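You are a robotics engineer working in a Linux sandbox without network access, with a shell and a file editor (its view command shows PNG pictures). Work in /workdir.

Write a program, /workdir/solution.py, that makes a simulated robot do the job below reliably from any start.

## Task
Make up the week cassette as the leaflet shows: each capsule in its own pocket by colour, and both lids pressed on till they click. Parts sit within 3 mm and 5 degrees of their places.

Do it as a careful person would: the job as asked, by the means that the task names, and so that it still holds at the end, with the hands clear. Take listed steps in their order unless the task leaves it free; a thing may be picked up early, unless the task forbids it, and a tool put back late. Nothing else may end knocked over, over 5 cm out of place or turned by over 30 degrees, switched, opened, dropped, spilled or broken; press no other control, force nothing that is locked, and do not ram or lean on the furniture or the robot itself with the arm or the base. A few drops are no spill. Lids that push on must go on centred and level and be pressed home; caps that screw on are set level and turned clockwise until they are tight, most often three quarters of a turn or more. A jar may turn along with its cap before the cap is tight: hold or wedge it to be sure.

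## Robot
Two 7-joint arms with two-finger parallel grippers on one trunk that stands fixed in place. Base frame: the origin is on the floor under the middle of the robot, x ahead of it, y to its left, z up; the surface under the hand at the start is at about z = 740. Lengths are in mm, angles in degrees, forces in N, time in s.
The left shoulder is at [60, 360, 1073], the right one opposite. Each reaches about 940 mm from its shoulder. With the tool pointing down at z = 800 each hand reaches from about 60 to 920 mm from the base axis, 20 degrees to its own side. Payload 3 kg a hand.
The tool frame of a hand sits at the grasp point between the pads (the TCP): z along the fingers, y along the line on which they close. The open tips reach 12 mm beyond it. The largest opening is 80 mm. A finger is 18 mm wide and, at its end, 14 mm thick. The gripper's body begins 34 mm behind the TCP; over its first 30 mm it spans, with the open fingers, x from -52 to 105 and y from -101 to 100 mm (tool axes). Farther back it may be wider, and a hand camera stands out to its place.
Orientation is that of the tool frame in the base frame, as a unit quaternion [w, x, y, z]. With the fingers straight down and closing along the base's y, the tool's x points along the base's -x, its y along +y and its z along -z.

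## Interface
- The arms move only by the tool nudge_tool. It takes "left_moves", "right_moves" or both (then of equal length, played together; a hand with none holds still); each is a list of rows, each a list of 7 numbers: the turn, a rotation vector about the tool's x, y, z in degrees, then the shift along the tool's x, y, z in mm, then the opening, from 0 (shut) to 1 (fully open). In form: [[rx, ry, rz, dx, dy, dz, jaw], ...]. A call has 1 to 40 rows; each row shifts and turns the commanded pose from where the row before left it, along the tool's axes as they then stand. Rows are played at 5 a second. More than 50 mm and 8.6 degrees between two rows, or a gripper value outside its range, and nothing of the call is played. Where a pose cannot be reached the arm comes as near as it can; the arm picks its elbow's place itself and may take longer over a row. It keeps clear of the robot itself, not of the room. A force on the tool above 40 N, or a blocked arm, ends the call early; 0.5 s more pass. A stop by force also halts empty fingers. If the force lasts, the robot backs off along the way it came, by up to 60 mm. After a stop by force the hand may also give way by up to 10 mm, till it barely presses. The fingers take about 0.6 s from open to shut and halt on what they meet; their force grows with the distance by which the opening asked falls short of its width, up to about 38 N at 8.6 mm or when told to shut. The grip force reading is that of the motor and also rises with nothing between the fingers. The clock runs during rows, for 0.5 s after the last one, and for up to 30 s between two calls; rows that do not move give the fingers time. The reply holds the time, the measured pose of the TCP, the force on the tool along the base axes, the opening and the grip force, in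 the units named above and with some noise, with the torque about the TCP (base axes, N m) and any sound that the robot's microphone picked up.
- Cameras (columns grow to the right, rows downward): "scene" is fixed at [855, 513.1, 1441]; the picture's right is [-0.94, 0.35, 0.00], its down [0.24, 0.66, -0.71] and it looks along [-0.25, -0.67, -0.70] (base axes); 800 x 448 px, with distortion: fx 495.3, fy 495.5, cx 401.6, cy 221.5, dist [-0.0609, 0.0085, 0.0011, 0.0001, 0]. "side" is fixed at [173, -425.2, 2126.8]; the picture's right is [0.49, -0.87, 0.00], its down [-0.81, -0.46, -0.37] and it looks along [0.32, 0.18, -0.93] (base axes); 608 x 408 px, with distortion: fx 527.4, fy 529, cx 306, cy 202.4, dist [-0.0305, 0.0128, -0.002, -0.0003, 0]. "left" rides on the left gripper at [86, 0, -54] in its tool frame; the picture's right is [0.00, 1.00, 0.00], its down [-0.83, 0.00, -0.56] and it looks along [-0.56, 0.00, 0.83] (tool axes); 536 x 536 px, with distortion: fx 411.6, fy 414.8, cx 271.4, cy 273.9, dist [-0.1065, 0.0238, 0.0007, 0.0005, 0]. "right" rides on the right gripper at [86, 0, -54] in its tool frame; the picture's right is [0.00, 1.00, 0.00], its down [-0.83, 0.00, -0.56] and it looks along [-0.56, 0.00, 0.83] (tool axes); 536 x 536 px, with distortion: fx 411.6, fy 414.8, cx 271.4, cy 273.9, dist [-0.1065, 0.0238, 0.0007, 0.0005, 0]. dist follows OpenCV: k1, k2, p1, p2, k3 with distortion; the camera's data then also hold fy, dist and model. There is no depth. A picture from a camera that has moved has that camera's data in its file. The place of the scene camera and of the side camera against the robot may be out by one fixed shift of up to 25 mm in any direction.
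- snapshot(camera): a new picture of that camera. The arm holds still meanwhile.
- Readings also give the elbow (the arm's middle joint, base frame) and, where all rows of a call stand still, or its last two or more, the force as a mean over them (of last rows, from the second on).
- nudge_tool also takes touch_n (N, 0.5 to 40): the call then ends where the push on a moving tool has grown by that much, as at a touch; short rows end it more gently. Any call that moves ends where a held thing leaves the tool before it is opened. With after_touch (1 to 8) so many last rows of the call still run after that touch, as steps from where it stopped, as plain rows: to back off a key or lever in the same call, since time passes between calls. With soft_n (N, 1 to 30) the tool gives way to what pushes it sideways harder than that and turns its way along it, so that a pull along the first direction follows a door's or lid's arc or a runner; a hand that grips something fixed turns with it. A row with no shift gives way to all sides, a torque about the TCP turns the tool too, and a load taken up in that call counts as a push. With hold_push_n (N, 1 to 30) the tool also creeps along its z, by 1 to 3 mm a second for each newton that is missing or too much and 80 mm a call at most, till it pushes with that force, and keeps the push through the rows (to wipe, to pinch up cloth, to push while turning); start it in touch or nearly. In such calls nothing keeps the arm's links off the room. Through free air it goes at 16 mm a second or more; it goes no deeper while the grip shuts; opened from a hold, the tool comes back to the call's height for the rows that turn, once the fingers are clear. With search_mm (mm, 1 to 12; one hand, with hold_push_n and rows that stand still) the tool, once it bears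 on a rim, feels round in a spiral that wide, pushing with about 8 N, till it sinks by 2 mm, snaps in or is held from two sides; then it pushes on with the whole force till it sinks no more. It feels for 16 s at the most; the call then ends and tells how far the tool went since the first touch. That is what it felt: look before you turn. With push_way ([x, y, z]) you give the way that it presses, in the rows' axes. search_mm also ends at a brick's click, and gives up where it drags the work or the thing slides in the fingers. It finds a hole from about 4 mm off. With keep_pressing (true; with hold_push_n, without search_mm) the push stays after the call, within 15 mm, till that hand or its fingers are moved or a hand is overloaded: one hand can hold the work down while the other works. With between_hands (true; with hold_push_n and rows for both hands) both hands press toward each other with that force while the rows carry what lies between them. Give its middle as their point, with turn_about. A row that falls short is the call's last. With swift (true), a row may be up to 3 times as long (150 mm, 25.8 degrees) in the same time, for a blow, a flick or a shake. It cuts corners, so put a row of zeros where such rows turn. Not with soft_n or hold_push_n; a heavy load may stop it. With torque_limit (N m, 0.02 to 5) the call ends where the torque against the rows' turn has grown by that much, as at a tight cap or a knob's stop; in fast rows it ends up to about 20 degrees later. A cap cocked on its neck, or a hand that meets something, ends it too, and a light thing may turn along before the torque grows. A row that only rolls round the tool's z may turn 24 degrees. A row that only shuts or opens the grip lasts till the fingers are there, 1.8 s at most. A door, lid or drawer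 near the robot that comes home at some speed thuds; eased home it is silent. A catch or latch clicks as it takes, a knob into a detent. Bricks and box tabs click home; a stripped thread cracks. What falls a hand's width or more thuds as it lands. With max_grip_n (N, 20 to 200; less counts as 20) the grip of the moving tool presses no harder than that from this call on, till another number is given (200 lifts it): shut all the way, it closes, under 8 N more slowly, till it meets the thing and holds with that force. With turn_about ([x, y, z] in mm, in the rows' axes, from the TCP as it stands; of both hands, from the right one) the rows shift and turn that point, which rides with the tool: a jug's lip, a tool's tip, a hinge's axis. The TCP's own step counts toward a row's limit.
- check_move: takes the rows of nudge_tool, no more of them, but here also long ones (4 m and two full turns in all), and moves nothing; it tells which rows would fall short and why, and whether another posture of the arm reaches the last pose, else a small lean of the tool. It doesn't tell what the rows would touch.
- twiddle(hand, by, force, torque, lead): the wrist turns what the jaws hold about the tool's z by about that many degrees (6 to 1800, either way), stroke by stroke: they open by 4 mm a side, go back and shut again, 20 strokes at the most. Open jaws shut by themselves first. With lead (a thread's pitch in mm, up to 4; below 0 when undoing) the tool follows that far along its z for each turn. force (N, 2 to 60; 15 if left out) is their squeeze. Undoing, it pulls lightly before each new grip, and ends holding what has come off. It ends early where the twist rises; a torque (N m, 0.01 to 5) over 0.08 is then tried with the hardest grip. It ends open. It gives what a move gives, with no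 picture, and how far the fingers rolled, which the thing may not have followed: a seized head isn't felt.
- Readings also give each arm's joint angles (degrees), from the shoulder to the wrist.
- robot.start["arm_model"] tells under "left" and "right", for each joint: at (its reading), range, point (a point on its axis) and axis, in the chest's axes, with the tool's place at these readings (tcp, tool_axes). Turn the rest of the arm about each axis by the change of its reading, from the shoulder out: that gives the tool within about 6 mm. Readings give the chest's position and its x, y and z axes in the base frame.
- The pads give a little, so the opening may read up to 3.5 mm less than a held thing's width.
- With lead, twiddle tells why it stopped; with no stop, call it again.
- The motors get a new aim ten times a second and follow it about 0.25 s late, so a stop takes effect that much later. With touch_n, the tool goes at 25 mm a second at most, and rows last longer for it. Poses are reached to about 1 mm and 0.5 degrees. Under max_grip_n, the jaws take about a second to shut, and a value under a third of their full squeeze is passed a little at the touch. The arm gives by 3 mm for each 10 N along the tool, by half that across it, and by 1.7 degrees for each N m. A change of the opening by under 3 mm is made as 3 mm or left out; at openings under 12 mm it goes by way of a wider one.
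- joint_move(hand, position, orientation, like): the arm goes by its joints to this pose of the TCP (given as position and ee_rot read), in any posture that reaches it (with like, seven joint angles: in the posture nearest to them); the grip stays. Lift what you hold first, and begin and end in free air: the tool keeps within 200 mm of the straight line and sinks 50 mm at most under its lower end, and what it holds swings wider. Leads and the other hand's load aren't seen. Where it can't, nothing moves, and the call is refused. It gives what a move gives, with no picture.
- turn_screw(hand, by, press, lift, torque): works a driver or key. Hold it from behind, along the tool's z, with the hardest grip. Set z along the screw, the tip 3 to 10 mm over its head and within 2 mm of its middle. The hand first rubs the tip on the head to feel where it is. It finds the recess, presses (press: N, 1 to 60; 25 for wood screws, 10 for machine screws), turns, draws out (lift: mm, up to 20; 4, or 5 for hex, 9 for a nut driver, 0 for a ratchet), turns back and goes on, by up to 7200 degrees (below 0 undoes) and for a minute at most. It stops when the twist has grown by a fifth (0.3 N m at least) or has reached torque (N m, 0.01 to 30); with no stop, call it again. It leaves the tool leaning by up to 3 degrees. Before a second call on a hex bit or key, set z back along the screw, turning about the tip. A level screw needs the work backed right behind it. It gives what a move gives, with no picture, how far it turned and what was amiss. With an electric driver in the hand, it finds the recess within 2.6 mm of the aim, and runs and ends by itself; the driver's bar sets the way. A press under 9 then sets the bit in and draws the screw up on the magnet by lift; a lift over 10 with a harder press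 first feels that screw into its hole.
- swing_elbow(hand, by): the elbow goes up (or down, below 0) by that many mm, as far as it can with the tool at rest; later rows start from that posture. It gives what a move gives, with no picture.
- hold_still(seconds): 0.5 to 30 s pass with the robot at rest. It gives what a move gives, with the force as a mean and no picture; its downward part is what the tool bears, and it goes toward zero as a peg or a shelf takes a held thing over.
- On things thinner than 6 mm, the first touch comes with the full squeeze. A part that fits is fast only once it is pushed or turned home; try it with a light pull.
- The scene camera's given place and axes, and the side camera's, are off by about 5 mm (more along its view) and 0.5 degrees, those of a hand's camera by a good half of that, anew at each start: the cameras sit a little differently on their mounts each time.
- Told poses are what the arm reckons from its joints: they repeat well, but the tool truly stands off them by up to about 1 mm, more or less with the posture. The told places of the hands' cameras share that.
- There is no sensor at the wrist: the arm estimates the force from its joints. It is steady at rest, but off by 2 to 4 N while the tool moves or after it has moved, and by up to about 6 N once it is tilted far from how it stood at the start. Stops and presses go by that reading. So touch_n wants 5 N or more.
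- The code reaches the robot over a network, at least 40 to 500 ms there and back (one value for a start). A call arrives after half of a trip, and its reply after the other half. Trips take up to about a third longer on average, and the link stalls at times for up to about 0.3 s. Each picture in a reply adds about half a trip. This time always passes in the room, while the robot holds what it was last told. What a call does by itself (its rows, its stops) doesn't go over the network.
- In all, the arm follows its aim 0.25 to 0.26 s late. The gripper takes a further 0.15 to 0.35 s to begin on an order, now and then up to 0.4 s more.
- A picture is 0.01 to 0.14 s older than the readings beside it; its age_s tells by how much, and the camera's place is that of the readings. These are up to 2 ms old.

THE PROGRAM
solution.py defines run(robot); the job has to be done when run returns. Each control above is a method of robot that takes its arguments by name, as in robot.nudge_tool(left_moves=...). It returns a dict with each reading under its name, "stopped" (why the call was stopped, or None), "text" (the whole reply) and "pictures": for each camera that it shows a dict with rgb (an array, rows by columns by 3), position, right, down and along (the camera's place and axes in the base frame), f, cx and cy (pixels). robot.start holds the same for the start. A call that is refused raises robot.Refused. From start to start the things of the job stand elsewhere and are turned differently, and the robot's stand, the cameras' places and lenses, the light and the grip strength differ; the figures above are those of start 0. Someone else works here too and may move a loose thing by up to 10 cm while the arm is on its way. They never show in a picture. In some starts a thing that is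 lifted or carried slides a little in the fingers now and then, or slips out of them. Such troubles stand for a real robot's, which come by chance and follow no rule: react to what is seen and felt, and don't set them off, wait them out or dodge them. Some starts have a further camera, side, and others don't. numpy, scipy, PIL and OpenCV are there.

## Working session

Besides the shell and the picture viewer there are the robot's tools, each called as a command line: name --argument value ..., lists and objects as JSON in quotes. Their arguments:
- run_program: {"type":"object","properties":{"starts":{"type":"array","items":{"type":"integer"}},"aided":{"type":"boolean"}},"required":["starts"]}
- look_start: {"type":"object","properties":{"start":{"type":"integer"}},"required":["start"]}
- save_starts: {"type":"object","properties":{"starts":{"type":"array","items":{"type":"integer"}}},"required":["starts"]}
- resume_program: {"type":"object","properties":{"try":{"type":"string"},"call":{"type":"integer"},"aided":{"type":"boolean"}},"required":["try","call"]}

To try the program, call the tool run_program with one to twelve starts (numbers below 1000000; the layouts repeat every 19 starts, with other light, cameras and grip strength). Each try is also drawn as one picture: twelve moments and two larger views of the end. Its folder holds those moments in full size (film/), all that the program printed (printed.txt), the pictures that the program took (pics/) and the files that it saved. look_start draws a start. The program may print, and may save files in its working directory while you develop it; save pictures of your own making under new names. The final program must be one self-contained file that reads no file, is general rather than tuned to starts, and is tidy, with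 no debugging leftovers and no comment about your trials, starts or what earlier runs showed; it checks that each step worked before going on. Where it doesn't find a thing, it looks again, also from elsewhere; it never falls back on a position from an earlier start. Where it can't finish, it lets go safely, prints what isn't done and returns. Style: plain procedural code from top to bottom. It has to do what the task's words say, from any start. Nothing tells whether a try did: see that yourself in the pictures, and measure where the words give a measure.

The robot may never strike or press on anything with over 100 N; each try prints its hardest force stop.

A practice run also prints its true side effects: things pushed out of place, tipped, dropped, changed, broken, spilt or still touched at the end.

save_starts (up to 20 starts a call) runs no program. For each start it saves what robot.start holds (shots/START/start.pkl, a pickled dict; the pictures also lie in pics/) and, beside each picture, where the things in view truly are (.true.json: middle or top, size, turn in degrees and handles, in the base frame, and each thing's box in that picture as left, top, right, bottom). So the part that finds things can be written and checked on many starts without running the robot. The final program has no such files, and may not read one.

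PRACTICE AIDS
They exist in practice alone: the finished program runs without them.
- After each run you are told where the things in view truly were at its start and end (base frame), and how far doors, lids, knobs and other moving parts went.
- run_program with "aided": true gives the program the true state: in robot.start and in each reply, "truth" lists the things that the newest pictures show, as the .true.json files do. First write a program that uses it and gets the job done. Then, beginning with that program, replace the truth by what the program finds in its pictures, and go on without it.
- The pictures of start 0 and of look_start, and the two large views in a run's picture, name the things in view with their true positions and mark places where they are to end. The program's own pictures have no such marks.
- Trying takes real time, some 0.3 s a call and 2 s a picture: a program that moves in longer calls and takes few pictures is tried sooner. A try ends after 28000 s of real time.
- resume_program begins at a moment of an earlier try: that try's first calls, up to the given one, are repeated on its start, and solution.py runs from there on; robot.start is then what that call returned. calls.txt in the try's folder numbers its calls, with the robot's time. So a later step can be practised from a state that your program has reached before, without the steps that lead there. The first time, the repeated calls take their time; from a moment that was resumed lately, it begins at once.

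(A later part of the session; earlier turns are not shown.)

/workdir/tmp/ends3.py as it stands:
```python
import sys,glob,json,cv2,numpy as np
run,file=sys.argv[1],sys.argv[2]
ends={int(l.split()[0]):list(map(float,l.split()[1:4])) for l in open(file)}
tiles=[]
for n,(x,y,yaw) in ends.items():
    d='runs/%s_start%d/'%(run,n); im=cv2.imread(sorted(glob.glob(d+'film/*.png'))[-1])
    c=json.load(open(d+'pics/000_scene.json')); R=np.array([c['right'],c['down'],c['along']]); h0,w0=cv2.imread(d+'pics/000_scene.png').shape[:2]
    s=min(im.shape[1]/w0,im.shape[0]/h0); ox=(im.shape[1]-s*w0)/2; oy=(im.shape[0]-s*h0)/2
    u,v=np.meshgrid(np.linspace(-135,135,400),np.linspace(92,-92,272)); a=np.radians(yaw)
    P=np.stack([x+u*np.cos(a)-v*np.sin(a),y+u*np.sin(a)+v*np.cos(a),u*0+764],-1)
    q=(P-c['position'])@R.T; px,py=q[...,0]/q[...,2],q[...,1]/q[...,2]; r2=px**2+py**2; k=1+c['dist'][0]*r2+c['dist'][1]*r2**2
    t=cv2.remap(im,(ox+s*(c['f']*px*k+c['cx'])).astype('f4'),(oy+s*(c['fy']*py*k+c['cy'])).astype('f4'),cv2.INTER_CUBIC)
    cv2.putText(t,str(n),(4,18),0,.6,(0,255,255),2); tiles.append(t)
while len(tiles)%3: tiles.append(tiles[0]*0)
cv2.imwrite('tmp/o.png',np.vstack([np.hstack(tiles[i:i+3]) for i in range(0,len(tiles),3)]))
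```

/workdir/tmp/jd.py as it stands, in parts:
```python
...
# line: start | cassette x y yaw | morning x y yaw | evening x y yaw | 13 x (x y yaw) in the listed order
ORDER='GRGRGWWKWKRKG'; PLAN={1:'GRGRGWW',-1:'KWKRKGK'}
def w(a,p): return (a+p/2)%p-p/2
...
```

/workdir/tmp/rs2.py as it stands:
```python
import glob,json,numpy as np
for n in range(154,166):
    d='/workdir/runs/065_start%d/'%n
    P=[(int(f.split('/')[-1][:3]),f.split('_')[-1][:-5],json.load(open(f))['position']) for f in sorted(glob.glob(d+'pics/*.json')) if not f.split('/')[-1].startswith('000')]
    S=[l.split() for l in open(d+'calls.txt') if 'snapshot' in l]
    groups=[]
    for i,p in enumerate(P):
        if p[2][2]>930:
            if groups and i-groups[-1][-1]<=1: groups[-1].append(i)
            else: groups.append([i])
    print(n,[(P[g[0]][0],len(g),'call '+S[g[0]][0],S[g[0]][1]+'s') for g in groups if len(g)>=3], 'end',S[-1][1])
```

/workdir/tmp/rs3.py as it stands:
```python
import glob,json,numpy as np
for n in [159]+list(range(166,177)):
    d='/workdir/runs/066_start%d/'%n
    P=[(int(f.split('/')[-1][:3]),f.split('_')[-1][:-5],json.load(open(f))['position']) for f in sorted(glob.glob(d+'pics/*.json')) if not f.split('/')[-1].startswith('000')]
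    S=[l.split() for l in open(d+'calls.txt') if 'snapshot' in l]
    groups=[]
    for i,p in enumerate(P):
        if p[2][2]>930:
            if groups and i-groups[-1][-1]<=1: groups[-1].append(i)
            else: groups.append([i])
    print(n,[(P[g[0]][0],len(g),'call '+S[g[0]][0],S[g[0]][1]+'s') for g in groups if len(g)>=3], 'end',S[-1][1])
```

run_program --starts '[171,196,197,198,199,200,201,202,203,204,205,206]'

```text
start 171: the program ran to its end; ended at 918 s after 553 calls; force stops 0; side effects: none; picture: runs/076_start171/film.png
truly, at the start (base frame, mm): week cassette middle [664.0, -187.0, 747.0], turned -128.0 degrees; morning strip middle [565.0, -492.0, 753.0], turned -83.0 degrees; moringa capsule middle [553.0, 101.0, 749.0], turned 134.0 degrees; beetroot capsule middle [709.0, 103.0, 749.0], turned 7.0 degrees; moringa capsule middle [426.0, -61.0, 745.0], turned 52.0 degrees; beetroot capsule middle [709.0, 37.0, 749.0], turned 118.0 degrees; moringa capsule middle [516.0, -32.0, 745.0], turned -88.0 degrees; calcium capsule middle [769.0, 102.0, 749.0], turned -7.0 degrees; calcium capsule middle [762.0, 9.0, 749.0], turned 123.0 degrees; evening strip middle [633.0, -484.0, 753.0], turned -83.0 degrees; black seed capsule middle [628.0, 186.0, 749.0], turned 77.0 degrees; calcium capsule middle [746.0, 199.0, 749.0], turned 0.0 degrees; black seed capsule middle [649.0, 103.0, 749.0], turned -7.0 degrees; beetroot capsule middle [710.0, 153.0, 749.0], turned -7.0 degrees; black seed capsule middle [652.0, 35.0, 749.0], turned 5.0 degrees; moringa capsule middle [584.0, 173.0, 749.0], turned 109.0 degrees
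truly, at the end (base frame, mm): week cassette middle [666.0, -187.0, 747.0], turned -127.0 degrees; morning strip middle [693.0, -202.0, 755.0], turned -127.0 degrees; moringa capsule middle [679.0, -223.0, 758.0], turned 144.0 degrees; beetroot capsule middle [692.0, -206.0, 758.0], turned 142.0 degrees; moringa capsule middle [704.0, -188.0, 758.0], turned 143.0 degrees; beetroot capsule middle [716.0, -168.0, 758.0], turned 143.0 degrees; moringa capsule middle [614.0, -203.0, 758.0], turned -37.0 degrees; calcium capsule middle [652.0, -259.0, 758.0], turned -38.0 degrees; calcium capsule middle [664.0, -240.0, 758.0], turned 143.0 degrees; evening strip middle [644.0, -165.0, 755.0], turned -127.0 degrees; black seed capsule middle [655.0, -152.0, 758.0], turned 144.0 degrees; calcium capsule middle [667.0, -133.0, 758.0], turned -37.0 degrees; black seed capsule middle [601.0, -221.0, 758.0], turned 143.0 degrees; beetroot capsule middle [641.0, -169.0, 758.0], turned -38.0 degrees; black seed capsule middle [628.0, -186.0, 758.0], turned 143.0 degrees; moringa capsule middle [730.0, -152.0, 758.0], turned 143.0 degrees
The cassette is made up and both lids have clicked.

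start 196: the program ran to its end; ended at 1161 s after 750 calls; force stops 0; side effects: none; picture: runs/076_start196/film.png
truly, at the start (base frame, mm): week cassette middle [665.0, -183.0, 747.0], turned -152.0 degrees; morning strip middle [463.0, -428.0, 749.0], turned -100.0 degrees; moringa capsule middle [547.0, 136.0, 745.0], turned 38.0 degrees; beetroot capsule middle [752.0, 111.0, 749.0], turned -24.0 degrees; moringa capsule middle [503.0, -53.0, 745.0], turned -101.0 degrees; beetroot capsule middle [727.0, 28.0, 749.0], turned 102.0 degrees; moringa capsule middle [545.0, -54.0, 745.0], turned -40.0 degrees; calcium capsule middle [795.0, 108.0, 749.0], turned 137.0 degrees; calcium capsule middle [805.0, 50.0, 749.0], turned 7.0 degrees; evening strip middle [674.0, -458.0, 753.0], turned -103.0 degrees; black seed capsule middle [685.0, 150.0, 749.0], turned -7.0 degrees; calcium capsule middle [786.0, 172.0, 749.0], turned -125.0 degrees; black seed capsule middle [685.0, 100.0, 749.0], turned -7.0 degrees; beetroot capsule middle [745.0, 150.0, 749.0], turned -7.0 degrees; black seed capsule middle [685.0, 50.0, 749.0], turned -7.0 degrees; moringa capsule middle [606.0, 146.0, 749.0], turned -168.0 degrees
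truly, at the end (base frame, mm): week cassette middle [665.0, -183.0, 747.0], turned -153.0 degrees; morning strip middle [682.0, -209.0, 755.0], turned -153.0 degrees; moringa capsule middle [698.0, -200.0, 758.0], turned 117.0 degrees; beetroot capsule middle [679.0, -211.0, 758.0], turned -63.0 degrees; moringa capsule middle [736.0, -179.0, 758.0], turned -63.0 degrees; beetroot capsule middle [719.0, -191.0, 758.0], turned 116.0 degrees; moringa capsule middle [660.0, -219.0, 758.0], turned -63.0 degrees; calcium capsule middle [691.0, -136.0, 758.0], turned 115.0 degrees; calcium capsule middle [641.0, -232.0, 758.0], turned 117.0 degrees; evening strip middle [655.0, -154.0, 755.0], turned -153.0 degrees; black seed capsule middle [669.0, -145.0, 758.0], turned -63.0 degrees; calcium capsule middle [620.0, -240.0, 758.0], turned -64.0 degrees; black seed capsule middle [632.0, -165.0, 758.0], turned -63.0 degrees; beetroot capsule middle [651.0, -155.0, 758.0], turned -61.0 degrees; black seed capsule middle [593.0, -185.0, 758.0], turned -63.0 degrees; moringa capsule middle [612.0, -175.0, 758.0], turned 117.0 degrees
The cassette is made up and both lids have clicked.

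start 197: the program ran to its end; ended at 1577 s after 755 calls; force stops 0; side effects: none; picture: runs/076_start197/film.png
truly, at the start (base frame, mm): week cassette middle [676.0, -115.0, 747.0], turned 159.0 degrees; morning strip middle [450.0, -265.0, 749.0], turned 119.0 degrees; moringa capsule middle [603.0, 214.0, 749.0], turned 102.0 degrees; beetroot capsule middle [698.0, 224.0, 749.0], turned 11.0 degrees; moringa capsule middle [556.0, 179.0, 749.0], turned 114.0 degrees; beetroot capsule middle [715.0, 187.0, 749.0], turned 44.0 degrees; moringa capsule middle [606.0, 74.0, 749.0], turned 88.0 degrees; calcium capsule middle [758.0, 228.0, 749.0], turned -3.0 degrees; calcium capsule middle [785.0, 194.0, 749.0], turned -155.0 degrees; evening strip middle [648.0, -377.0, 753.0], turned -90.0 degrees; black seed capsule middle [644.0, 253.0, 749.0], turned 153.0 degrees; calcium capsule middle [754.0, 278.0, 749.0], turned 4.0 degrees; black seed capsule middle [638.0, 219.0, 749.0], turned -3.0 degrees; beetroot capsule middle [691.0, 310.0, 749.0], turned -166.0 degrees; black seed capsule middle [658.0, 152.0, 749.0], turned -41.0 degrees; moringa capsule middle [452.0, 305.0, 745.0], turned 158.0 degrees
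truly, at the end (base frame, mm): week cassette middle [677.0, -115.0, 747.0], turned 159.0 degrees; morning strip middle [670.0, -144.0, 755.0], turned 159.0 degrees; moringa capsule middle [645.0, -136.0, 758.0], turned 71.0 degrees; beetroot capsule middle [707.0, -158.0, 758.0], turned -111.0 degrees; moringa capsule middle [646.0, -71.0, 758.0], turned 69.0 degrees; beetroot capsule middle [666.0, -142.0, 758.0], turned 69.0 degrees; moringa capsule middle [728.0, -165.0, 758.0], turned 68.0 degrees; calcium capsule middle [625.0, -126.0, 758.0], turned -111.0 degrees; calcium capsule middle [729.0, -102.0, 758.0], turned 69.0 degrees; evening strip middle [691.0, -88.0, 755.0], turned 159.0 degrees; black seed capsule middle [666.0, -79.0, 758.0], turned 69.0 degrees; calcium capsule middle [604.0, -120.0, 758.0], turned -110.0 degrees; black seed capsule middle [627.0, -62.0, 758.0], turned -111.0 degrees; beetroot capsule middle [688.0, -87.0, 758.0], turned 69.0 degrees; black seed capsule middle [708.0, -93.0, 758.0], turned -111.0 degrees; moringa capsule middle [686.0, -150.0, 758.0], turned 69.0 degrees
The cassette is made up and both lids have clicked.

start 198: the program ran to its end; ended at 1189 s after 588 calls; force stops 0; side effects: none; picture: runs/076_start198/film.png
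truly, at the start (base frame, mm): week cassette middle [601.0, -214.0, 747.0], turned 176.0 degrees; morning strip middle [550.0, -454.0, 753.0], turned -98.0 degrees; moringa capsule middle [559.0, 145.0, 749.0], turned 125.0 degrees; beetroot capsule middle [695.0, 150.0, 749.0], turned 7.0 degrees; moringa capsule middle [465.0, 20.0, 745.0], turned -69.0 degrees; beetroot capsule middle [695.0, 100.0, 749.0], turned 7.0 degrees; moringa capsule middle [508.0, -10.0, 745.0], turned 85.0 degrees; calcium capsule middle [721.0, 125.0, 749.0], turned 178.0 degrees; calcium capsule middle [755.0, 100.0, 749.0], turned 7.0 degrees; evening strip middle [618.0, -463.0, 753.0], turned -98.0 degrees; black seed capsule middle [625.0, 243.0, 749.0], turned 147.0 degrees; calcium capsule middle [779.0, 244.0, 750.0], turned -73.0 degrees; black seed capsule middle [623.0, 175.0, 749.0], turned -130.0 degrees; beetroot capsule middle [695.0, 200.0, 749.0], turned -7.0 degrees; black seed capsule middle [635.0, 100.0, 749.0], turned -7.0 degrees; moringa capsule middle [552.0, 244.0, 750.0], turned 73.0 degrees
truly, at the end (base frame, mm): week cassette middle [601.0, -214.0, 747.0], turned 176.0 degrees; morning strip middle [602.0, -245.0, 755.0], turned 176.0 degrees; moringa capsule middle [621.0, -246.0, 758.0], turned 86.0 degrees; beetroot capsule middle [603.0, -184.0, 758.0], turned -94.0 degrees; moringa capsule middle [664.0, -250.0, 758.0], turned -94.0 degrees; beetroot capsule middle [641.0, -249.0, 758.0], turned 86.0 degrees; moringa capsule middle [575.0, -242.0, 758.0], turned 86.0 degrees; calcium capsule middle [533.0, -239.0, 758.0], turned 87.0 degrees; calcium capsule middle [555.0, -242.0, 758.0], turned -93.0 degrees; evening strip middle [608.0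, -185.0, 755.0], turned 176.0 degrees; black seed capsule middle [537.0, -179.0, 758.0], turned 86.0 degrees; black seed capsule middle [581.0, -183.0, 758.0], turned -94.0 degrees; beetroot capsule middle [598.0, -244.0, 758.0], turned -94.0 degrees; black seed capsule middle [625.0, -186.0, 758.0], turned -94.0 degrees; moringa capsule middle [559.0, -180.0, 758.0], turned 86.0 degrees; black seed capsule middle [668.0, -189.0, 758.0], turned 86.0 degrees
The cassette is made up and both lids have clicked.

start 199: the program ran to its end; ended at 961 s after 606 calls; force stops 0; side effects: none; picture: runs/076_start199/film.png
truly, at the start (base frame, mm): week cassette middle [616.0, -265.0, 747.0], turned -92.0 degrees; morning strip middle [594.0, -558.0, 753.0], turned -92.0 degrees; moringa capsule middle [484.0, 97.0, 745.0], turned -78.0 degrees; beetroot capsule middle [695.0, 100.0, 749.0], turned 7.0 degrees; moringa capsule middle [558.0, 34.0, 749.0], turned 146.0 degrees; beetroot capsule middle [701.0, 63.0, 749.0], turned 164.0 degrees; moringa capsule middle [567.0, -44.0, 749.0], turned 172.0 degrees; calcium capsule middle [776.0, 122.0, 749.0], turned -160.0 degrees; calcium capsule middle [757.0, 28.0, 749.0], turned 121.0 degrees; evening strip middle [650.0, -569.0, 753.0], turned -89.0 degrees; black seed capsule middle [627.0, 217.0, 745.0], turned -2.0 degrees; calcium capsule middle [753.0, 193.0, 749.0], turned 37.0 degrees; black seed capsule middle [670.0, 156.0, 749.0], turned 143.0 degrees; beetroot capsule middle [699.0, 199.0, 749.0], turned 166.0 degrees; black seed capsule middle [612.0, 41.0, 749.0], turned -168.0 degrees; moringa capsule middle [437.0, 127.0, 745.0], turned 151.0 degrees
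truly, at the end (base frame, mm): week cassette middle [616.0, -266.0, 747.0], turned -91.0 degrees; morning strip middle [646.0, -262.0, 755.0], turned -91.0 degrees; moringa capsule middle [648.0, -200.0, 758.0], turned 178.0 degrees; beetroot capsule middle [645.0, -265.0, 758.0], turned -1.0 degrees; moringa capsule middle [647.0, -289.0, 758.0], turned 0.0 degrees; beetroot capsule middle [647.0, -222.0, 758.0], turned 1.0 degrees; moringa capsule middle [584.0, -309.0, 758.0], turned 179.0 degrees; calcium capsule middle [644.0, -333.0, 758.0], turned -2.0 degrees; calcium capsule middle [645.0, -310.0, 758.0], turned 179.0 degrees; evening strip middle [586.0, -262.0, 755.0], turned -91.0 degrees; black seed capsule middle [584.0, -331.0, 758.0], turned 180.0 degrees; calcium capsule middle [587.0, -223.0, 758.0], turned -1.0 degrees; black seed capsule middle [584.0, -287.0, 758.0], turned -1.0 degrees; beetroot capsule middle [584.0, -266.0, 758.0], turned -1.0 degrees; black seed capsule middle [586.0, -200.0, 758.0], turned 179.0 degrees; moringa capsule middle [645.0, -244.0, 758.0], turned -1.0 degrees
The cassette is made up and both lids have clicked.

start 200: the program ran to its end; ended at 894 s after 533 calls; force stops 1, the hardest at 40 N; side effects: none; picture: runs/076_start200/film.png
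truly, at the start (base frame, mm): week cassette middle [608.0, -145.0, 747.0], turned 179.0 degrees; morning strip middle [574.0, -487.0, 753.0], turned -84.0 degrees; moringa capsule middle [582.0, 179.0, 749.0], turned -1.0 degrees; beetroot capsule middle [702.0, 177.0, 749.0], turned 6.0 degrees; moringa capsule middle [563.0, 146.0, 749.0], turned 148.0 degrees; beetroot capsule middle [699.0, 117.0, 749.0], turned -119.0 degrees; moringa capsule middle [580.0, 35.0, 750.0], turned 111.0 degrees; calcium capsule middle [744.0, 183.0, 749.0], turned -138.0 degrees; calcium capsule middle [771.0, 115.0, 749.0], turned 95.0 degrees; evening strip middle [639.0, -455.0, 753.0], turned -86.0 degrees; black seed capsule middle [661.0, 244.0, 749.0], turned -34.0 degrees; calcium capsule middle [738.0, 270.0, 749.0], turned -67.0 degrees; black seed capsule middle [642.0, 178.0, 749.0], turned -8.0 degrees; beetroot capsule middle [703.0, 227.0, 749.0], turned -8.0 degrees; black seed capsule middle [633.0, 144.0, 749.0], turned 33.0 degrees; moringa capsule middle [460.0, 216.0, 745.0], turned 173.0 degrees
truly, at the end (base frame, mm): week cassette middle [608.0, -145.0, 747.0], turned 179.0 degrees; morning strip middle [611.0, -174.0, 755.0], turned 179.0 degrees; moringa capsule middle [586.0, -174.0, 758.0], turned -90.0 degrees; beetroot capsule middle [607.0, -115.0, 758.0], turned -92.0 degrees; moringa capsule middle [673.0, -176.0, 758.0], turned 88.0 degrees; beetroot capsule middle [608.0, -175.0, 758.0], turned -92.0 degrees; moringa capsule middle [563.0, -115.0, 758.0], turned 89.0 degrees; calcium capsule middle [563.0, -173.0, 758.0], turned -88.0 degrees; calcium capsule middle [542.0, -172.0, 758.0], turned 89.0 degrees; evening strip middle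 [612.0, -114.0, 755.0], turned 179.0 degrees; black seed capsule middle [629.0, -114.0, 758.0], turned -92.0 degrees; calcium capsule middle [651.0, -115.0, 758.0], turned -91.0 degrees; black seed capsule middle [585.0, -114.0, 758.0], turned -93.0 degrees; beetroot capsule middle [650.0, -174.0, 758.0], turned -91.0 degrees; black seed capsule middle [541.0, -113.0, 758.0], turned 90.0 degrees; moringa capsule middle [628.0, -173.0, 758.0], turned 89.0 degrees
The cassette is made up and both lids have clicked.

start 201: the program ran to its end; ended at 937 s after 585 calls; force stops 0; side effects: none; picture: runs/076_start201/film.png
truly, at the start (base frame, mm): week cassette middle [694.0, -202.0, 747.0], turned -102.0 degrees; morning strip middle [623.0, -484.0, 753.0], turned -91.0 degrees; moringa capsule middle [620.0, 97.0, 749.0], turned 85.0 degrees; beetroot capsule middle [764.0, 80.0, 749.0], turned -145.0 degrees; moringa capsule middle [567.0, 34.0, 745.0], turned 100.0 degrees; beetroot capsule middle [751.0, 40.0, 749.0], turned 8.0 degrees; moringa capsule middle [651.0, 7.0, 749.0], turned -99.0 degrees; calcium capsule middle [801.0, 102.0, 749.0], turned -124.0 degrees; calcium capsule middle [810.0, 56.0, 749.0], turned 70.0 degrees; evening strip middle [681.0, -463.0, 753.0], turned -92.0 degrees; black seed capsule middle [690.0, 139.0, 749.0], turned -6.0 degrees; calcium capsule middle [810.0, 140.0, 749.0], turned 1.0 degrees; black seed capsule middle [671.0, 88.0, 749.0], turned 6.0 degrees; beetroot capsule middle [743.0, 184.0, 749.0], turned -54.0 degrees; black seed capsule middle [710.0, 29.0, 749.0], turned 5.0 degrees; moringa capsule middle [600.0, 167.0, 749.0], turned -131.0 degrees
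truly, at the end (base frame, mm): week cassette middle [695.0, -205.0, 747.0], turned -103.0 degrees; morning strip middle [725.0, -207.0, 755.0], turned -103.0 degrees; moringa capsule middle [740.0, -148.0, 758.0], turned -13.0 degrees; beetroot capsule middle [725.0, -213.0, 758.0], turned 167.0 degrees; moringa capsule middle [657.0, -243.0, 758.0], turned -13.0 degrees; beetroot capsule middle [734.0, -169.0, 758.0], turned -13.0 degrees; moringa capsule middle [729.0, -191.0, 758.0], turned 167.0 degrees; calcium capsule middle [714.0, -255.0, 758.0], turned 167.0 degrees; calcium capsule middle [674.0, -155.0, 758.0], turned -14.0 degrees; evening strip middle [666.0, -195.0, 755.0], turned -103.0 degrees; black seed capsule middle [650.0, -262.0, 758.0], turned -12.0 degrees; calcium capsule middle [709.0, -276.0, 758.0], turned 167.0 degrees; black seed capsule middle [660.0, -220.0, 758.0], turned -13.0 degrees; beetroot capsule middle [666.0, -199.0, 758.0], turned -13.0 degrees; black seed capsule middle [669.0, -177.0, 758.0], turned -15.0 degrees; moringa capsule middle [719.0, -234.0, 758.0], turned 167.0 degrees
The cassette is made up and both lids have clicked.

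start 202: the program ran to its end; ended at 1217 s after 637 calls; force stops 0; side effects: none; picture: runs/076_start202/film.png
truly, at the start (base frame, mm): week cassette middle [621.0, -258.0, 747.0], turned 14.0 degrees; morning strip middle [568.0, -590.0, 753.0], turned -85.0 degrees; moringa capsule middle [589.0, 35.0, 749.0], turned -91.0 degrees; beetroot capsule middle [695.0, 50.0, 749.0], turned 7.0 degrees; moringa capsule middle [430.0, -50.0, 745.0], turned 39.0 degrees; beetroot capsule middle [701.0, -29.0, 749.0], turned 100.0 degrees; moringa capsule middle [481.0, -76.0, 745.0], turned -134.0 degrees; calcium capsule middle [766.0, 65.0, 749.0], turned 129.0 degrees; calcium capsule middle [766.0, -27.0, 749.0], turned 167.0 degrees; evening strip middle [636.0, -584.0, 753.0], turned -85.0 degrees; black seed capsule middle [668.0, 140.0, 749.0], turned -55.0 degrees; calcium capsule middle [725.0, 141.0, 749.0], turned -105.0 degrees; black seed capsule middle [617.0, 48.0, 749.0], turned 92.0 degrees; beetroot capsule middle [695.0, 100.0, 749.0], turned -7.0 degrees; black seed capsule middle [641.0, 12.0, 749.0], turned -167.0 degrees; moringa capsule middle [552.0, 95.0, 749.0], turned -38.0 degrees
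truly, at the end (base frame, mm): week cassette middle [621.0, -257.0, 747.0], turned 14.0 degrees; morning strip middle [610.0, -230.0, 755.0], turned 14.0 degrees; moringa capsule middle [636.0, -225.0, 758.0], turned -76.0 degrees; beetroot capsule middle [615.0, -229.0, 758.0], turned 104.0 degrees; moringa capsule middle [591.0, -233.0, 758.0], turned 104.0 degrees; beetroot capsule middle [572.0, -241.0, 758.0], turned 104.0 degrees; moringa capsule middle [550.0, -245.0, 758.0], turned -76.0 degrees; calcium capsule middle [678.0, -215.0, 758.0], turned 104.0 degrees; calcium capsule middle [658.0, -218.0, 758.0], turned -76.0 degrees; evening strip middle [625.0, -288.0, 755.0], turned 14.0 degrees; black seed capsule middle [694.0, -271.0, 758.0], turned -75.0 degrees; calcium capsule middle [587.0, -296.0, 758.0], turned -76.0 degrees; black seed capsule middle [566.0, -302.0, 758.0], turned 103.0 degrees; beetroot capsule middle [629.0, -287.0, 758.0], turned 104.0 degrees; black seed capsule middle [651.0, -283.0, 758.0], turned -76.0 degrees; moringa capsule middle [673.0, -277.0, 758.0], turned -76.0 degrees
The cassette is made up and both lids have clicked.

start 203: the program ran to its end; ended at 1033 s after 637 calls; force stops 0; side effects: none; picture: runs/076_start203/film.png
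truly, at the start (base frame, mm): week cassette middle [607.0, -149.0, 747.0], turned -30.0 degrees; morning strip middle [548.0, -434.0, 753.0], turned -95.0 degrees; moringa capsule middle [472.0, 144.0, 745.0], turned -20.0 degrees; beetroot capsule middle [695.0, 150.0, 749.0], turned 7.0 degrees; moringa capsule middle [575.0, 100.0, 749.0], turned 0.0 degrees; beetroot capsule middle [715.0, 69.0, 749.0], turned -138.0 degrees; moringa capsule middle [579.0, 8.0, 749.0], turned 164.0 degrees; calcium capsule middle [755.0, 150.0, 749.0], turned -7.0 degrees; calcium capsule middle [766.0, 29.0, 749.0], turned -90.0 degrees; evening strip middle [616.0, -440.0, 753.0], turned -95.0 degrees; black seed capsule middle [611.0, 234.0, 749.0], turned 34.0 degrees; calcium capsule middle [755.0, 200.0, 749.0], turned 0.0 degrees; black seed capsule middle [635.0, 150.0, 749.0], turned -7.0 degrees; beetroot capsule middle [669.0, 185.0, 749.0], turned -28.0 degrees; black seed capsule middle [614.0, 112.0, 749.0], turned -175.0 degrees; moringa capsule middle [506.0, 214.0, 745.0], turned 125.0 degrees
truly, at the end (base frame, mm): week cassette middle [613.0, -148.0, 747.0], turned -30.0 degrees; morning strip middle [625.0, -121.0, 755.0], turned -30.0 degrees; moringa capsule middle [572.0, -90.0, 758.0], turned -122.0 degrees; beetroot capsule middle [598.0, -173.0, 758.0], turned -120.0 degrees; moringa capsule middle [610.0, -112.0, 758.0], turned -121.0 degrees; beetroot capsule middle [630.0, -122.0, 758.0], turned -119.0 degrees; moringa capsule middle [635.0, -196.0, 758.0], turned 60.0 degrees; calcium capsule middle [665.0, -146.0, 758.0], turned -121.0 degrees; calcium capsule middle [559.0, -152.0, 758.0], turned -124.0 degrees; evening strip middle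 [595.0, -172.0, 755.0], turned -30.0 degrees; black seed capsule middle [617.0, -185.0, 758.0], turned 60.0 degrees; calcium capsule middle [687.0, -157.0, 758.0], turned -120.0 degrees; black seed capsule middle [542.0, -139.0, 758.0], turned -120.0 degrees; beetroot capsule middle [591.0, -100.0, 758.0], turned -120.0 degrees; black seed capsule middle [579.0, -163.0, 758.0], turned 61.0 degrees; moringa capsule middle [647.0, -133.0, 758.0], turned 59.0 degrees
The cassette is made up and both lids have clicked.

start 204: the program ran to its end; ended at 1567 s after 925 calls; force stops 0; side effects: none; picture: runs/076_start204/film.png
truly, at the start (base frame, mm): week cassette middle [753.0, -87.0, 747.0], turned 148.0 degrees; morning strip middle [457.0, -398.0, 749.0], turned -69.0 degrees; moringa capsule middle [531.0, 186.0, 745.0], turned -78.0 degrees; beetroot capsule middle [745.0, 200.0, 749.0], turned 7.0 degrees; moringa capsule middle [494.0, 78.0, 745.0], turned -130.0 degrees; beetroot capsule middle [783.0, 116.0, 749.0], turned -143.0 degrees; moringa capsule middle [625.0, 100.0, 749.0], turned 0.0 degrees; calcium capsule middle [825.0, 214.0, 749.0], turned 91.0 degrees; calcium capsule middle [805.0, 150.0, 749.0], turned 7.0 degrees; evening strip middle [689.0, -384.0, 753.0], turned -93.0 degrees; black seed capsule middle [690.0, 230.0, 749.0], turned -6.0 degrees; calcium capsule middle [805.0, 250.0, 749.0], turned 0.0 degrees; black seed capsule middle [685.0, 200.0, 749.0], turned -7.0 degrees; beetroot capsule middle [763.0, 289.0, 749.0], turned -23.0 degrees; black seed capsule middle [665.0, 167.0, 749.0], turned 98.0 degrees; moringa capsule middle [536.0, 252.0, 745.0], turned -117.0 degrees
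truly, at the end (base frame, mm): week cassette middle [755.0, -86.0, 747.0], turned 148.0 degrees; morning strip middle [742.0, -114.0, 755.0], turned 148.0 degrees; moringa capsule middle [795.0, -145.0, 758.0], turned -122.0 degrees; beetroot capsule middle [776.0, -134.0, 758.0], turned -122.0 degrees; moringa capsule middle [757.0, -123.0, 758.0], turned -121.0 degrees; beetroot capsule middle [739.0, -111.0, 758.0], turned 58.0 degrees; moringa capsule middle [720.0, -101.0, 758.0], turned 58.0 degrees; calcium capsule middle [808.0, -83.0, 758.0], turned 57.0 degrees; calcium capsule middle [681.0, -78.0, 758.0], turned -122.0 degrees; evening strip middle [775.0, -63.0, 755.0], turned 148.0 degrees; black seed capsule middle [754.0, -49.0, 758.0], turned -122.0 degrees; calcium capsule middle [700.0, -90.0, 758.0], turned -122.0 degrees; black seed capsule middle [715.0, -26.0, 758.0], turned -122.0 degrees; beetroot capsule middle [771.0, -61.0, 758.0], turned -122.0 degrees; black seed capsule middle [790.0, -73.0, 758.0], turned 58.0 degrees; moringa capsule middle [734.0, -36.0, 758.0], turned -123.0 degrees
The cassette is made up and both lids have clicked.

start 205: the program ran to its end; ended at 903 s after 545 calls; force stops 1, the hardest at 40 N; side effects: none; picture: runs/076_start205/film.png
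truly, at the start (base frame, mm): week cassette middle [695.0, -74.0, 747.0], turned -34.0 degrees; morning strip middle [598.0, -330.0, 753.0], turned -97.0 degrees; moringa capsule middle [607.0, 222.0, 749.0], turned -126.0 degrees; beetroot capsule middle [760.0, 219.0, 749.0], turned 6.0 degrees; moringa capsule middle [604.0, 137.0, 749.0], turned -30.0 degrees; beetroot capsule middle [759.0, 169.0, 749.0], turned 6.0 degrees; moringa capsule middle [551.0, 101.0, 745.0], turned 127.0 degrees; calcium capsule middle [820.0, 218.0, 749.0], turned -8.0 degrees; calcium capsule middle [811.0, 141.0, 749.0], turned -100.0 degrees; evening strip middle [666.0, -339.0, 753.0], turned -97.0 degrees; black seed capsule middle [701.0, 270.0, 749.0], turned -8.0 degrees; calcium capsule middle [831.0, 257.0, 749.0], turned 36.0 degrees; black seed capsule middle [700.0, 220.0, 749.0], turned -8.0 degrees; beetroot capsule middle [754.0, 246.0, 749.0], turned -168.0 degrees; black seed capsule middle [699.0, 170.0, 749.0], turned -8.0 degrees; moringa capsule middle [553.0, 235.0, 745.0], turned -63.0 degrees
truly, at the end (base frame, mm): week cassette middle [697.0, -75.0, 747.0], turned -34.0 degrees; morning strip middle [710.0, -49.0, 755.0], turned -34.0 degrees; moringa capsule middle [717.0, -125.0, 758.0], turned -124.0 degrees; beetroot capsule middle [714.0, -49.0, 758.0], turned -124.0 degrees; moringa capsule middle [732.0, -62.0, 758.0], turned -123.0 degrees; beetroot capsule middle [677.0, -26.0, 758.0], turned -124.0 degrees; moringa capsule middle [658.0, -14.0, 758.0], turned 55.0 degrees; calcium capsule middle [750.0, -74.0, 758.0], turned -122.0 degrees; calcium capsule middle [644.0, -75.0, 758.0], turned -124.0 degrees; evening strip middle [677.0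, -98.0, 755.0], turned -34.0 degrees; black seed capsule middle [627.0, -64.0, 758.0], turned -123.0 degrees; calcium capsule middle [770.0, -87.0, 758.0], turned -124.0 degrees; black seed capsule middle [662.0, -89.0, 758.0], turned -124.0 degrees; beetroot capsule middle [681.0, -101.0, 758.0], turned 56.0 degrees; black seed capsule middle [699.0, -113.0, 758.0], turned -120.0 degrees; moringa capsule middle [696.0, -38.0, 758.0], turned -123.0 degrees
The cassette is made up and both lids have clicked.

start 206: the program ran to its end; ended at 873 s after 493 calls; force stops 0; side effects: none; picture: runs/076_start206/film.png
truly, at the start (base frame, mm): week cassette middle [643.0, -121.0, 747.0], turned 83.0 degrees; morning strip middle [438.0, -299.0, 749.0], turned 115.0 degrees; moringa capsule middle [552.0, 219.0, 749.0], turned 80.0 degrees; beetroot capsule middle [690.0, 181.0, 749.0], turned -74.0 degrees; moringa capsule middle [470.0, 65.0, 745.0], turned 30.0 degrees; beetroot capsule middle [712.0, 128.0, 749.0], turned -33.0 degrees; moringa capsule middle [509.0, 65.0, 745.0], turned 91.0 degrees; calcium capsule middle [766.0, 190.0, 749.0], turned -9.0 degrees; calcium capsule middle [766.0, 107.0, 749.0], turned 68.0 degrees; evening strip middle [631.0, -371.0, 753.0], turned -90.0 degrees; black seed capsule middle [648.0, 245.0, 749.0], turned -9.0 degrees; calcium capsule middle [759.0, 258.0, 749.0], turned 154.0 degrees; black seed capsule middle [646.0, 195.0, 749.0], turned -9.0 degrees; beetroot capsule middle [687.0, 231.0, 749.0], turned -22.0 degrees; black seed capsule middle [644.0, 145.0, 749.0], turned -9.0 degrees; moringa capsule middle [466.0, 166.0, 745.0], turned -49.0 degrees
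truly, at the end (base frame, mm): week cassette middle [642.0, -120.0, 747.0], turned 83.0 degrees; morning strip middle [611.0, -120.0, 755.0], turned 83.0 degrees; moringa capsule middle [676.0, -80.0, 758.0], turned 174.0 degrees; beetroot capsule middle [607.0, -160.0, 758.0], turned -5.0 degrees; moringa capsule middle [609.0, -139.0, 758.0], turned 173.0 degrees; beetroot capsule middle [613.0, -117.0, 758.0], turned -7.0 degrees; moringa capsule middle [613.0, -93.0, 758.0], turned 173.0 degrees; calcium capsule middle [620.0, -51.0, 758.0], turned -6.0 degrees; calcium capsule middle [664.0, -168.0, 758.0], turned -9.0 degrees; evening strip middle [670.0, -127.0, 755.0], turned 83.0 degrees; black seed capsule middle [667.0, -146.0, 758.0], turned -6.0 degrees; calcium capsule middle [615.0, -73.0, 758.0], turned 173.0 degrees; black seed capsule middle [672.0, -102.0, 758.0], turned -7.0 degrees; beetroot capsule middle [672.0, -123.0, 758.0], turned -6.0 degrees; black seed capsule middle [679.0, -58.0, 758.0], turned -9.0 degrees; moringa capsule middle [602.0, -182.0, 758.0], turned 172.0 degrees
The cassette is made up and both lids have clicked.
```

```bash
cd /workdir; cat > tmp/end076.txt <<'EOF'
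171 666 -187 -127 693 -202 -127 644 -165 -127 679 -223 144 692 -206 142 704 -188 143 716 -168 143 614 -203 -37 652 -259 -38 664 -240 143 655 -152 144 667 -133 -37 601 -221 143 641 -169 -38 628 -186 143 730 -152 143
196 665 -183 -153 682 -209 -153 655 -154 -153 698 -200 117 679 -211 -63 736 -179 -63 719 -191 116 660 -219 -63 691 -136 115 641 -232 117 669 -145 -63 620 -240 -64 632 -165 -63 651 -155 -61 593 -185 -63 612 -175 117
197 677 -115 159 670 -144 159 691 -88 159 645 -136 71 707 -158 -111 646 -71 69 666 -142 69 728 -165 68 625 -126 -111 729 -102 69 666 -79 69 604 -120 -110 627 -62 -111 688 -87 69 708 -93 -111 686 -150 69
198 601 -214 176 602 -245 176 608 -185 176 621 -246 86 603 -184 -94 664 -250 -94 641 -249 86 575 -242 86 533 -239 87 555 -242 -93 537 -179 86 581 -183 -94 598 -244 -94 625 -186 -94 559 -180 86 668 -189 86
199 616 -266 -91 646 -262 -91 586 -262 -91 648 -200 178 645 -265 -1 647 -289 0 647 -222 1 584 -309 179 644 -333 -2 645 -310 179 584 -331 180 587 -223 -1 584 -287 -1 584 -266 -1 586 -200 179 645 -244 -1
200 608 -145 179 611 -174 179 612 -114 179 586 -174 -90 607 -115 -92 673 -176 88 608 -175 -92 563 -115 89 563 -173 -88 542 -172 89 629 -114 -92 651 -115 -91 585 -114 -93 650 -174 -91 541 -113 90 628 -173 89
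201 695 -205 -103 725 -207 -103 666 -195 -103 740 -148 -13 725 -213 167 657 -243 -13 734 -169 -13 729 -191 167 714 -255 167 674 -155 -14 650 -262 -12 709 -276 167 660 -220 -13 666 -199 -13 669 -177 -15 719 -234 167
202 621 -257 14 610 -230 14 625 -288 14 636 -225 -76 615 -229 104 591 -233 104 572 -241 104 550 -245 -76 678 -215 104 658 -218 -76 694 -271 -75 587 -296 -76 566 -302 103 629 -287 104 651 -283 -76 673 -277 -76
203 613 -148 -30 625 -121 -30 595 -172 -30 572 -90 -122 598 -173 -120 610 -112 -121 630 -122 -119 635 -196 60 665 -146 -121 559 -152 -124 617 -185 60 687 -157 -120 542 -139 -120 591 -100 -120 579 -163 61 647 -133 59
204 755 -86 148 742 -114 148 775 -63 148 795 -145 -122 776 -134 -122 757 -123 -121 739 -111 58 720 -101 58 808 -83 57 681 -78 -122 754 -49 -122 700 -90 -122 715 -26 -122 771 -61 -122 790 -73 58 734 -36 -123
205 697 -75 -34 710 -49 -34 677 -98 -34 717 -125 -124 714 -49 -124 732 -62 -123 677 -26 -124 658 -14 55 750 -74 -122 644 -75 -124 627 -64 -123 770 -87 -124 662 -89 -124 681 -101 56 699 -113 -120 696 -38 -123
206 642 -120 83 611 -120 83 670 -127 83 676 -80 174 607 -160 -5 609 -139 173 613 -117 -7 613 -93 173 620 -51 -6 664 -168 -9 667 -146 -6 615 -73 173 672 -102 -7 672 -123 -6 679 -58 -9 602 -182 172
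EOF
grep -v '^198' tmp/end076.txt | python3 tmp/jd.py; sed "s/ORDER='GRGRGWWKWKRKG'/ORDER='GRGRGWWKKRKGK'/" tmp/jd.py > tmp/jd198.py; grep '^198' tmp/end076.txt | python3 tmp/jd198.py; python3 tmp/ends3.py 076 tmp/end076.txt; sed -e 's/range(154,166)/[171]+list(range(196,207))/; s/065_/076_/' tmp/rs2.py > tmp/rs3.py; python3 tmp/rs3.py; cmp solution.py runs/076_start206/solution.py && echo same
```

```text
171 strips 0.9 mm 0 deg | capsules worst 2.3 (to strip 2.3) mm, 1 deg max |dx| 1.3 |dy| 2.2 wrong [] pockets 13
196 strips 1.1 mm 0 deg | capsules worst 2.8 (to strip 2.2) mm, 2 deg max |dx| 1.2 |dy| 2.8 wrong [] pockets 13
197 strips 0.6 mm 0 deg | capsules worst 1.9 (to strip 1.6) mm, 2 deg max |dx| 1.2 |dy| 1.6 wrong [] pockets 13
199 strips 0.5 mm 0 deg | capsules worst 2.1 (to strip 1.9) mm, 2 deg max |dx| 1.5 |dy| 2.0 wrong [] pockets 13
200 strips 1.2 mm 0 deg | capsules worst 2.8 (to strip 2.1) mm, 3 deg max |dx| 1.5 |dy| 2.4 wrong [] pockets 13
201 strips 0.9 mm 0 deg | capsules worst 2.2 (to strip 2.3) mm, 2 deg max |dx| 1.6 |dy| 1.7 wrong [] pockets 13
202 strips 1.1 mm 0 deg | capsules worst 3.1 (to strip 2.0) mm, 1 deg max |dx| 1.7 |dy| 3.0 wrong [] pockets 13
203 strips 1.1 mm 0 deg | capsules worst 2.7 (to strip 2.1) mm, 4 deg max |dx| 2.6 |dy| 2.3 wrong [] pockets 13
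204 strips 0.8 mm 0 deg | capsules worst 2.6 (to strip 2.0) mm, 1 deg max |dx| 1.5 |dy| 2.5 wrong [] pockets 13
205 strips 1.2 mm 0 deg | capsules worst 1.8 (to strip 2.3) mm, 4 deg max |dx| 1.8 |dy| 1.2 wrong [] pockets 13
206 strips 1.4 mm 0 deg | capsules worst 2.6 (to strip 2.0) mm, 2 deg max |dx| 1.3 |dy| 2.5 wrong [] pockets 13
198 strips 1.2 mm 0 deg | capsules worst 2.7 (to strip 2.0) mm, 1 deg max |dx| 2.0 |dy| 2.1 wrong [] pockets 13
171 [(4, 11, 'call 4', '4.7s')] end 911.6
196 [(5, 11, 'call 4', '5.3s'), (585, 9, 'call 536', '853.9s'), (674, 9, 'call 623', '981.4s')] end 1154.3
197 [(5, 11, 'call 4', '7.1s'), (93, 9, 'call 74', '173.2s'), (142, 9, 'call 117', '280.5s'), (565, 9, 'call 516', '1124.0s')] end 1568.7
198 [(5, 11, 'call 4', '7.5s')] end 1181.1
199 [(5, 11, 'call 4', '5.6s'), (252, 9, 'call 219', '363.9s')] end 955.2
200 [(5, 11, 'call 4', '5.3s')] end 885.3
201 [(4, 11, 'call 4', '4.7s')] end 930.1
202 [(5, 11, 'call 4', '6.3s'), (551, 9, 'call 499', '972.9s')] end 1209.5
203 [(4, 11, 'call 4', '5.0s'), (235, 9, 'call 203', '330.8s'), (490, 9, 'call 444', '741.1s')] end 1025.4
204 [(5, 29, 'call 4', '5.4s'), (331, 9, 'call 296', '562.5s'), (464, 9, 'call 423', '770.5s'), (544, 9, 'call 500', '903.2s'), (620, 9, 'call 574', '1019.4s'), (661, 9, 'call 614', '1086.2s'), (704, 9, 'call 656', '1158.8s'), (796, 9, 'call 746', '1304.1s')] end 1559.6
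205 [(5, 11, 'call 4', '5.5s')] end 894.9
206 [(5, 11, 'call 4', '5.5s')] end 866.0
same
```

View /workdir/tmp/o.png

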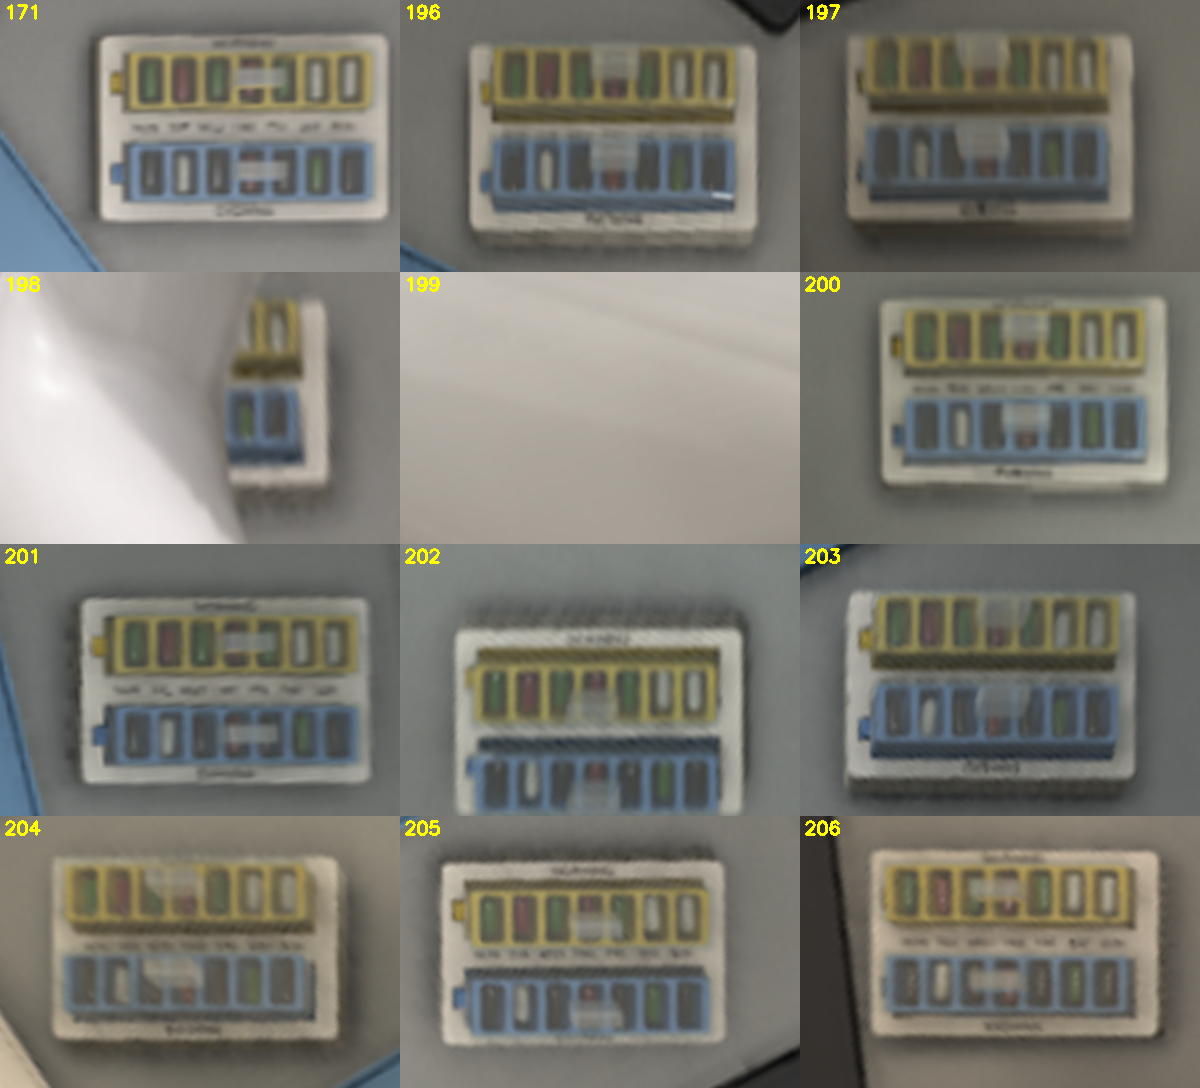

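```bash
cd /workdir && cmp solution.py tmp/final_v17.py && cmp solution.py runs/076_start206/solution.py && echo same; ls tmp | head -100; ls runs | tail -15
```

```text
same
A.npy
a.png
b.png
base.py
base2.py
big.pkl
build.py
c147.py
c159.py
cal1.py
cal2.py
caps.pkl
collect.py
d0.npy
d1.py
d2.py
dev.py
drv_caps.py
drv_data17.py
drv_drop.py
drv_jolt.py
drv_lid.py
drv_lid2.py
drv_press.py
drv_scan.py
drv_st.py
drv_sw.py
drv_test17.py
drv_thu.py
drv_tip.py
ds.pkl
ds.py
ds2.pkl
ds3.pkl
e1.py
e10.py
e11.py
e2.py
e3.py
e4.py
e5.py
e6.py
e7.py
e8.py
e9.py
ed.py
end044.txt
end060.txt
end065.txt
end066.txt
end076.txt
ends.py
ends2.py
ends3.py
endtruth.pkl
ev.py
f1.py
f2.py
f3.py
f4.py
f5.py
final.py
final_v14.py
final_v15.py
final_v16.py
final_v17.py
g1.py
g10.py
g2.py
g3.py
g4.py
g5.py
g6.py
g7.py
g8.py
g9.py
h1.py
h2.py
h3.py
heldlid.pkl
inhand.pkl
jd.py
jd198.py
jd2.py
jx.sh
k1.py
k2.py
k3.py
k4.py
k5.py
k6.py
k7.py
l1.txt
l2.txt
lib.py
lidres.sh
lidrows.pkl
lids0.pkl
lids8.pkl
lidviews.pkl
075_start193
075_start194
075_start195
076_start171
076_start196
076_start197
076_start198
076_start199
076_start200
076_start201
076_start202
076_start203
076_start204
076_start205
076_start206
```

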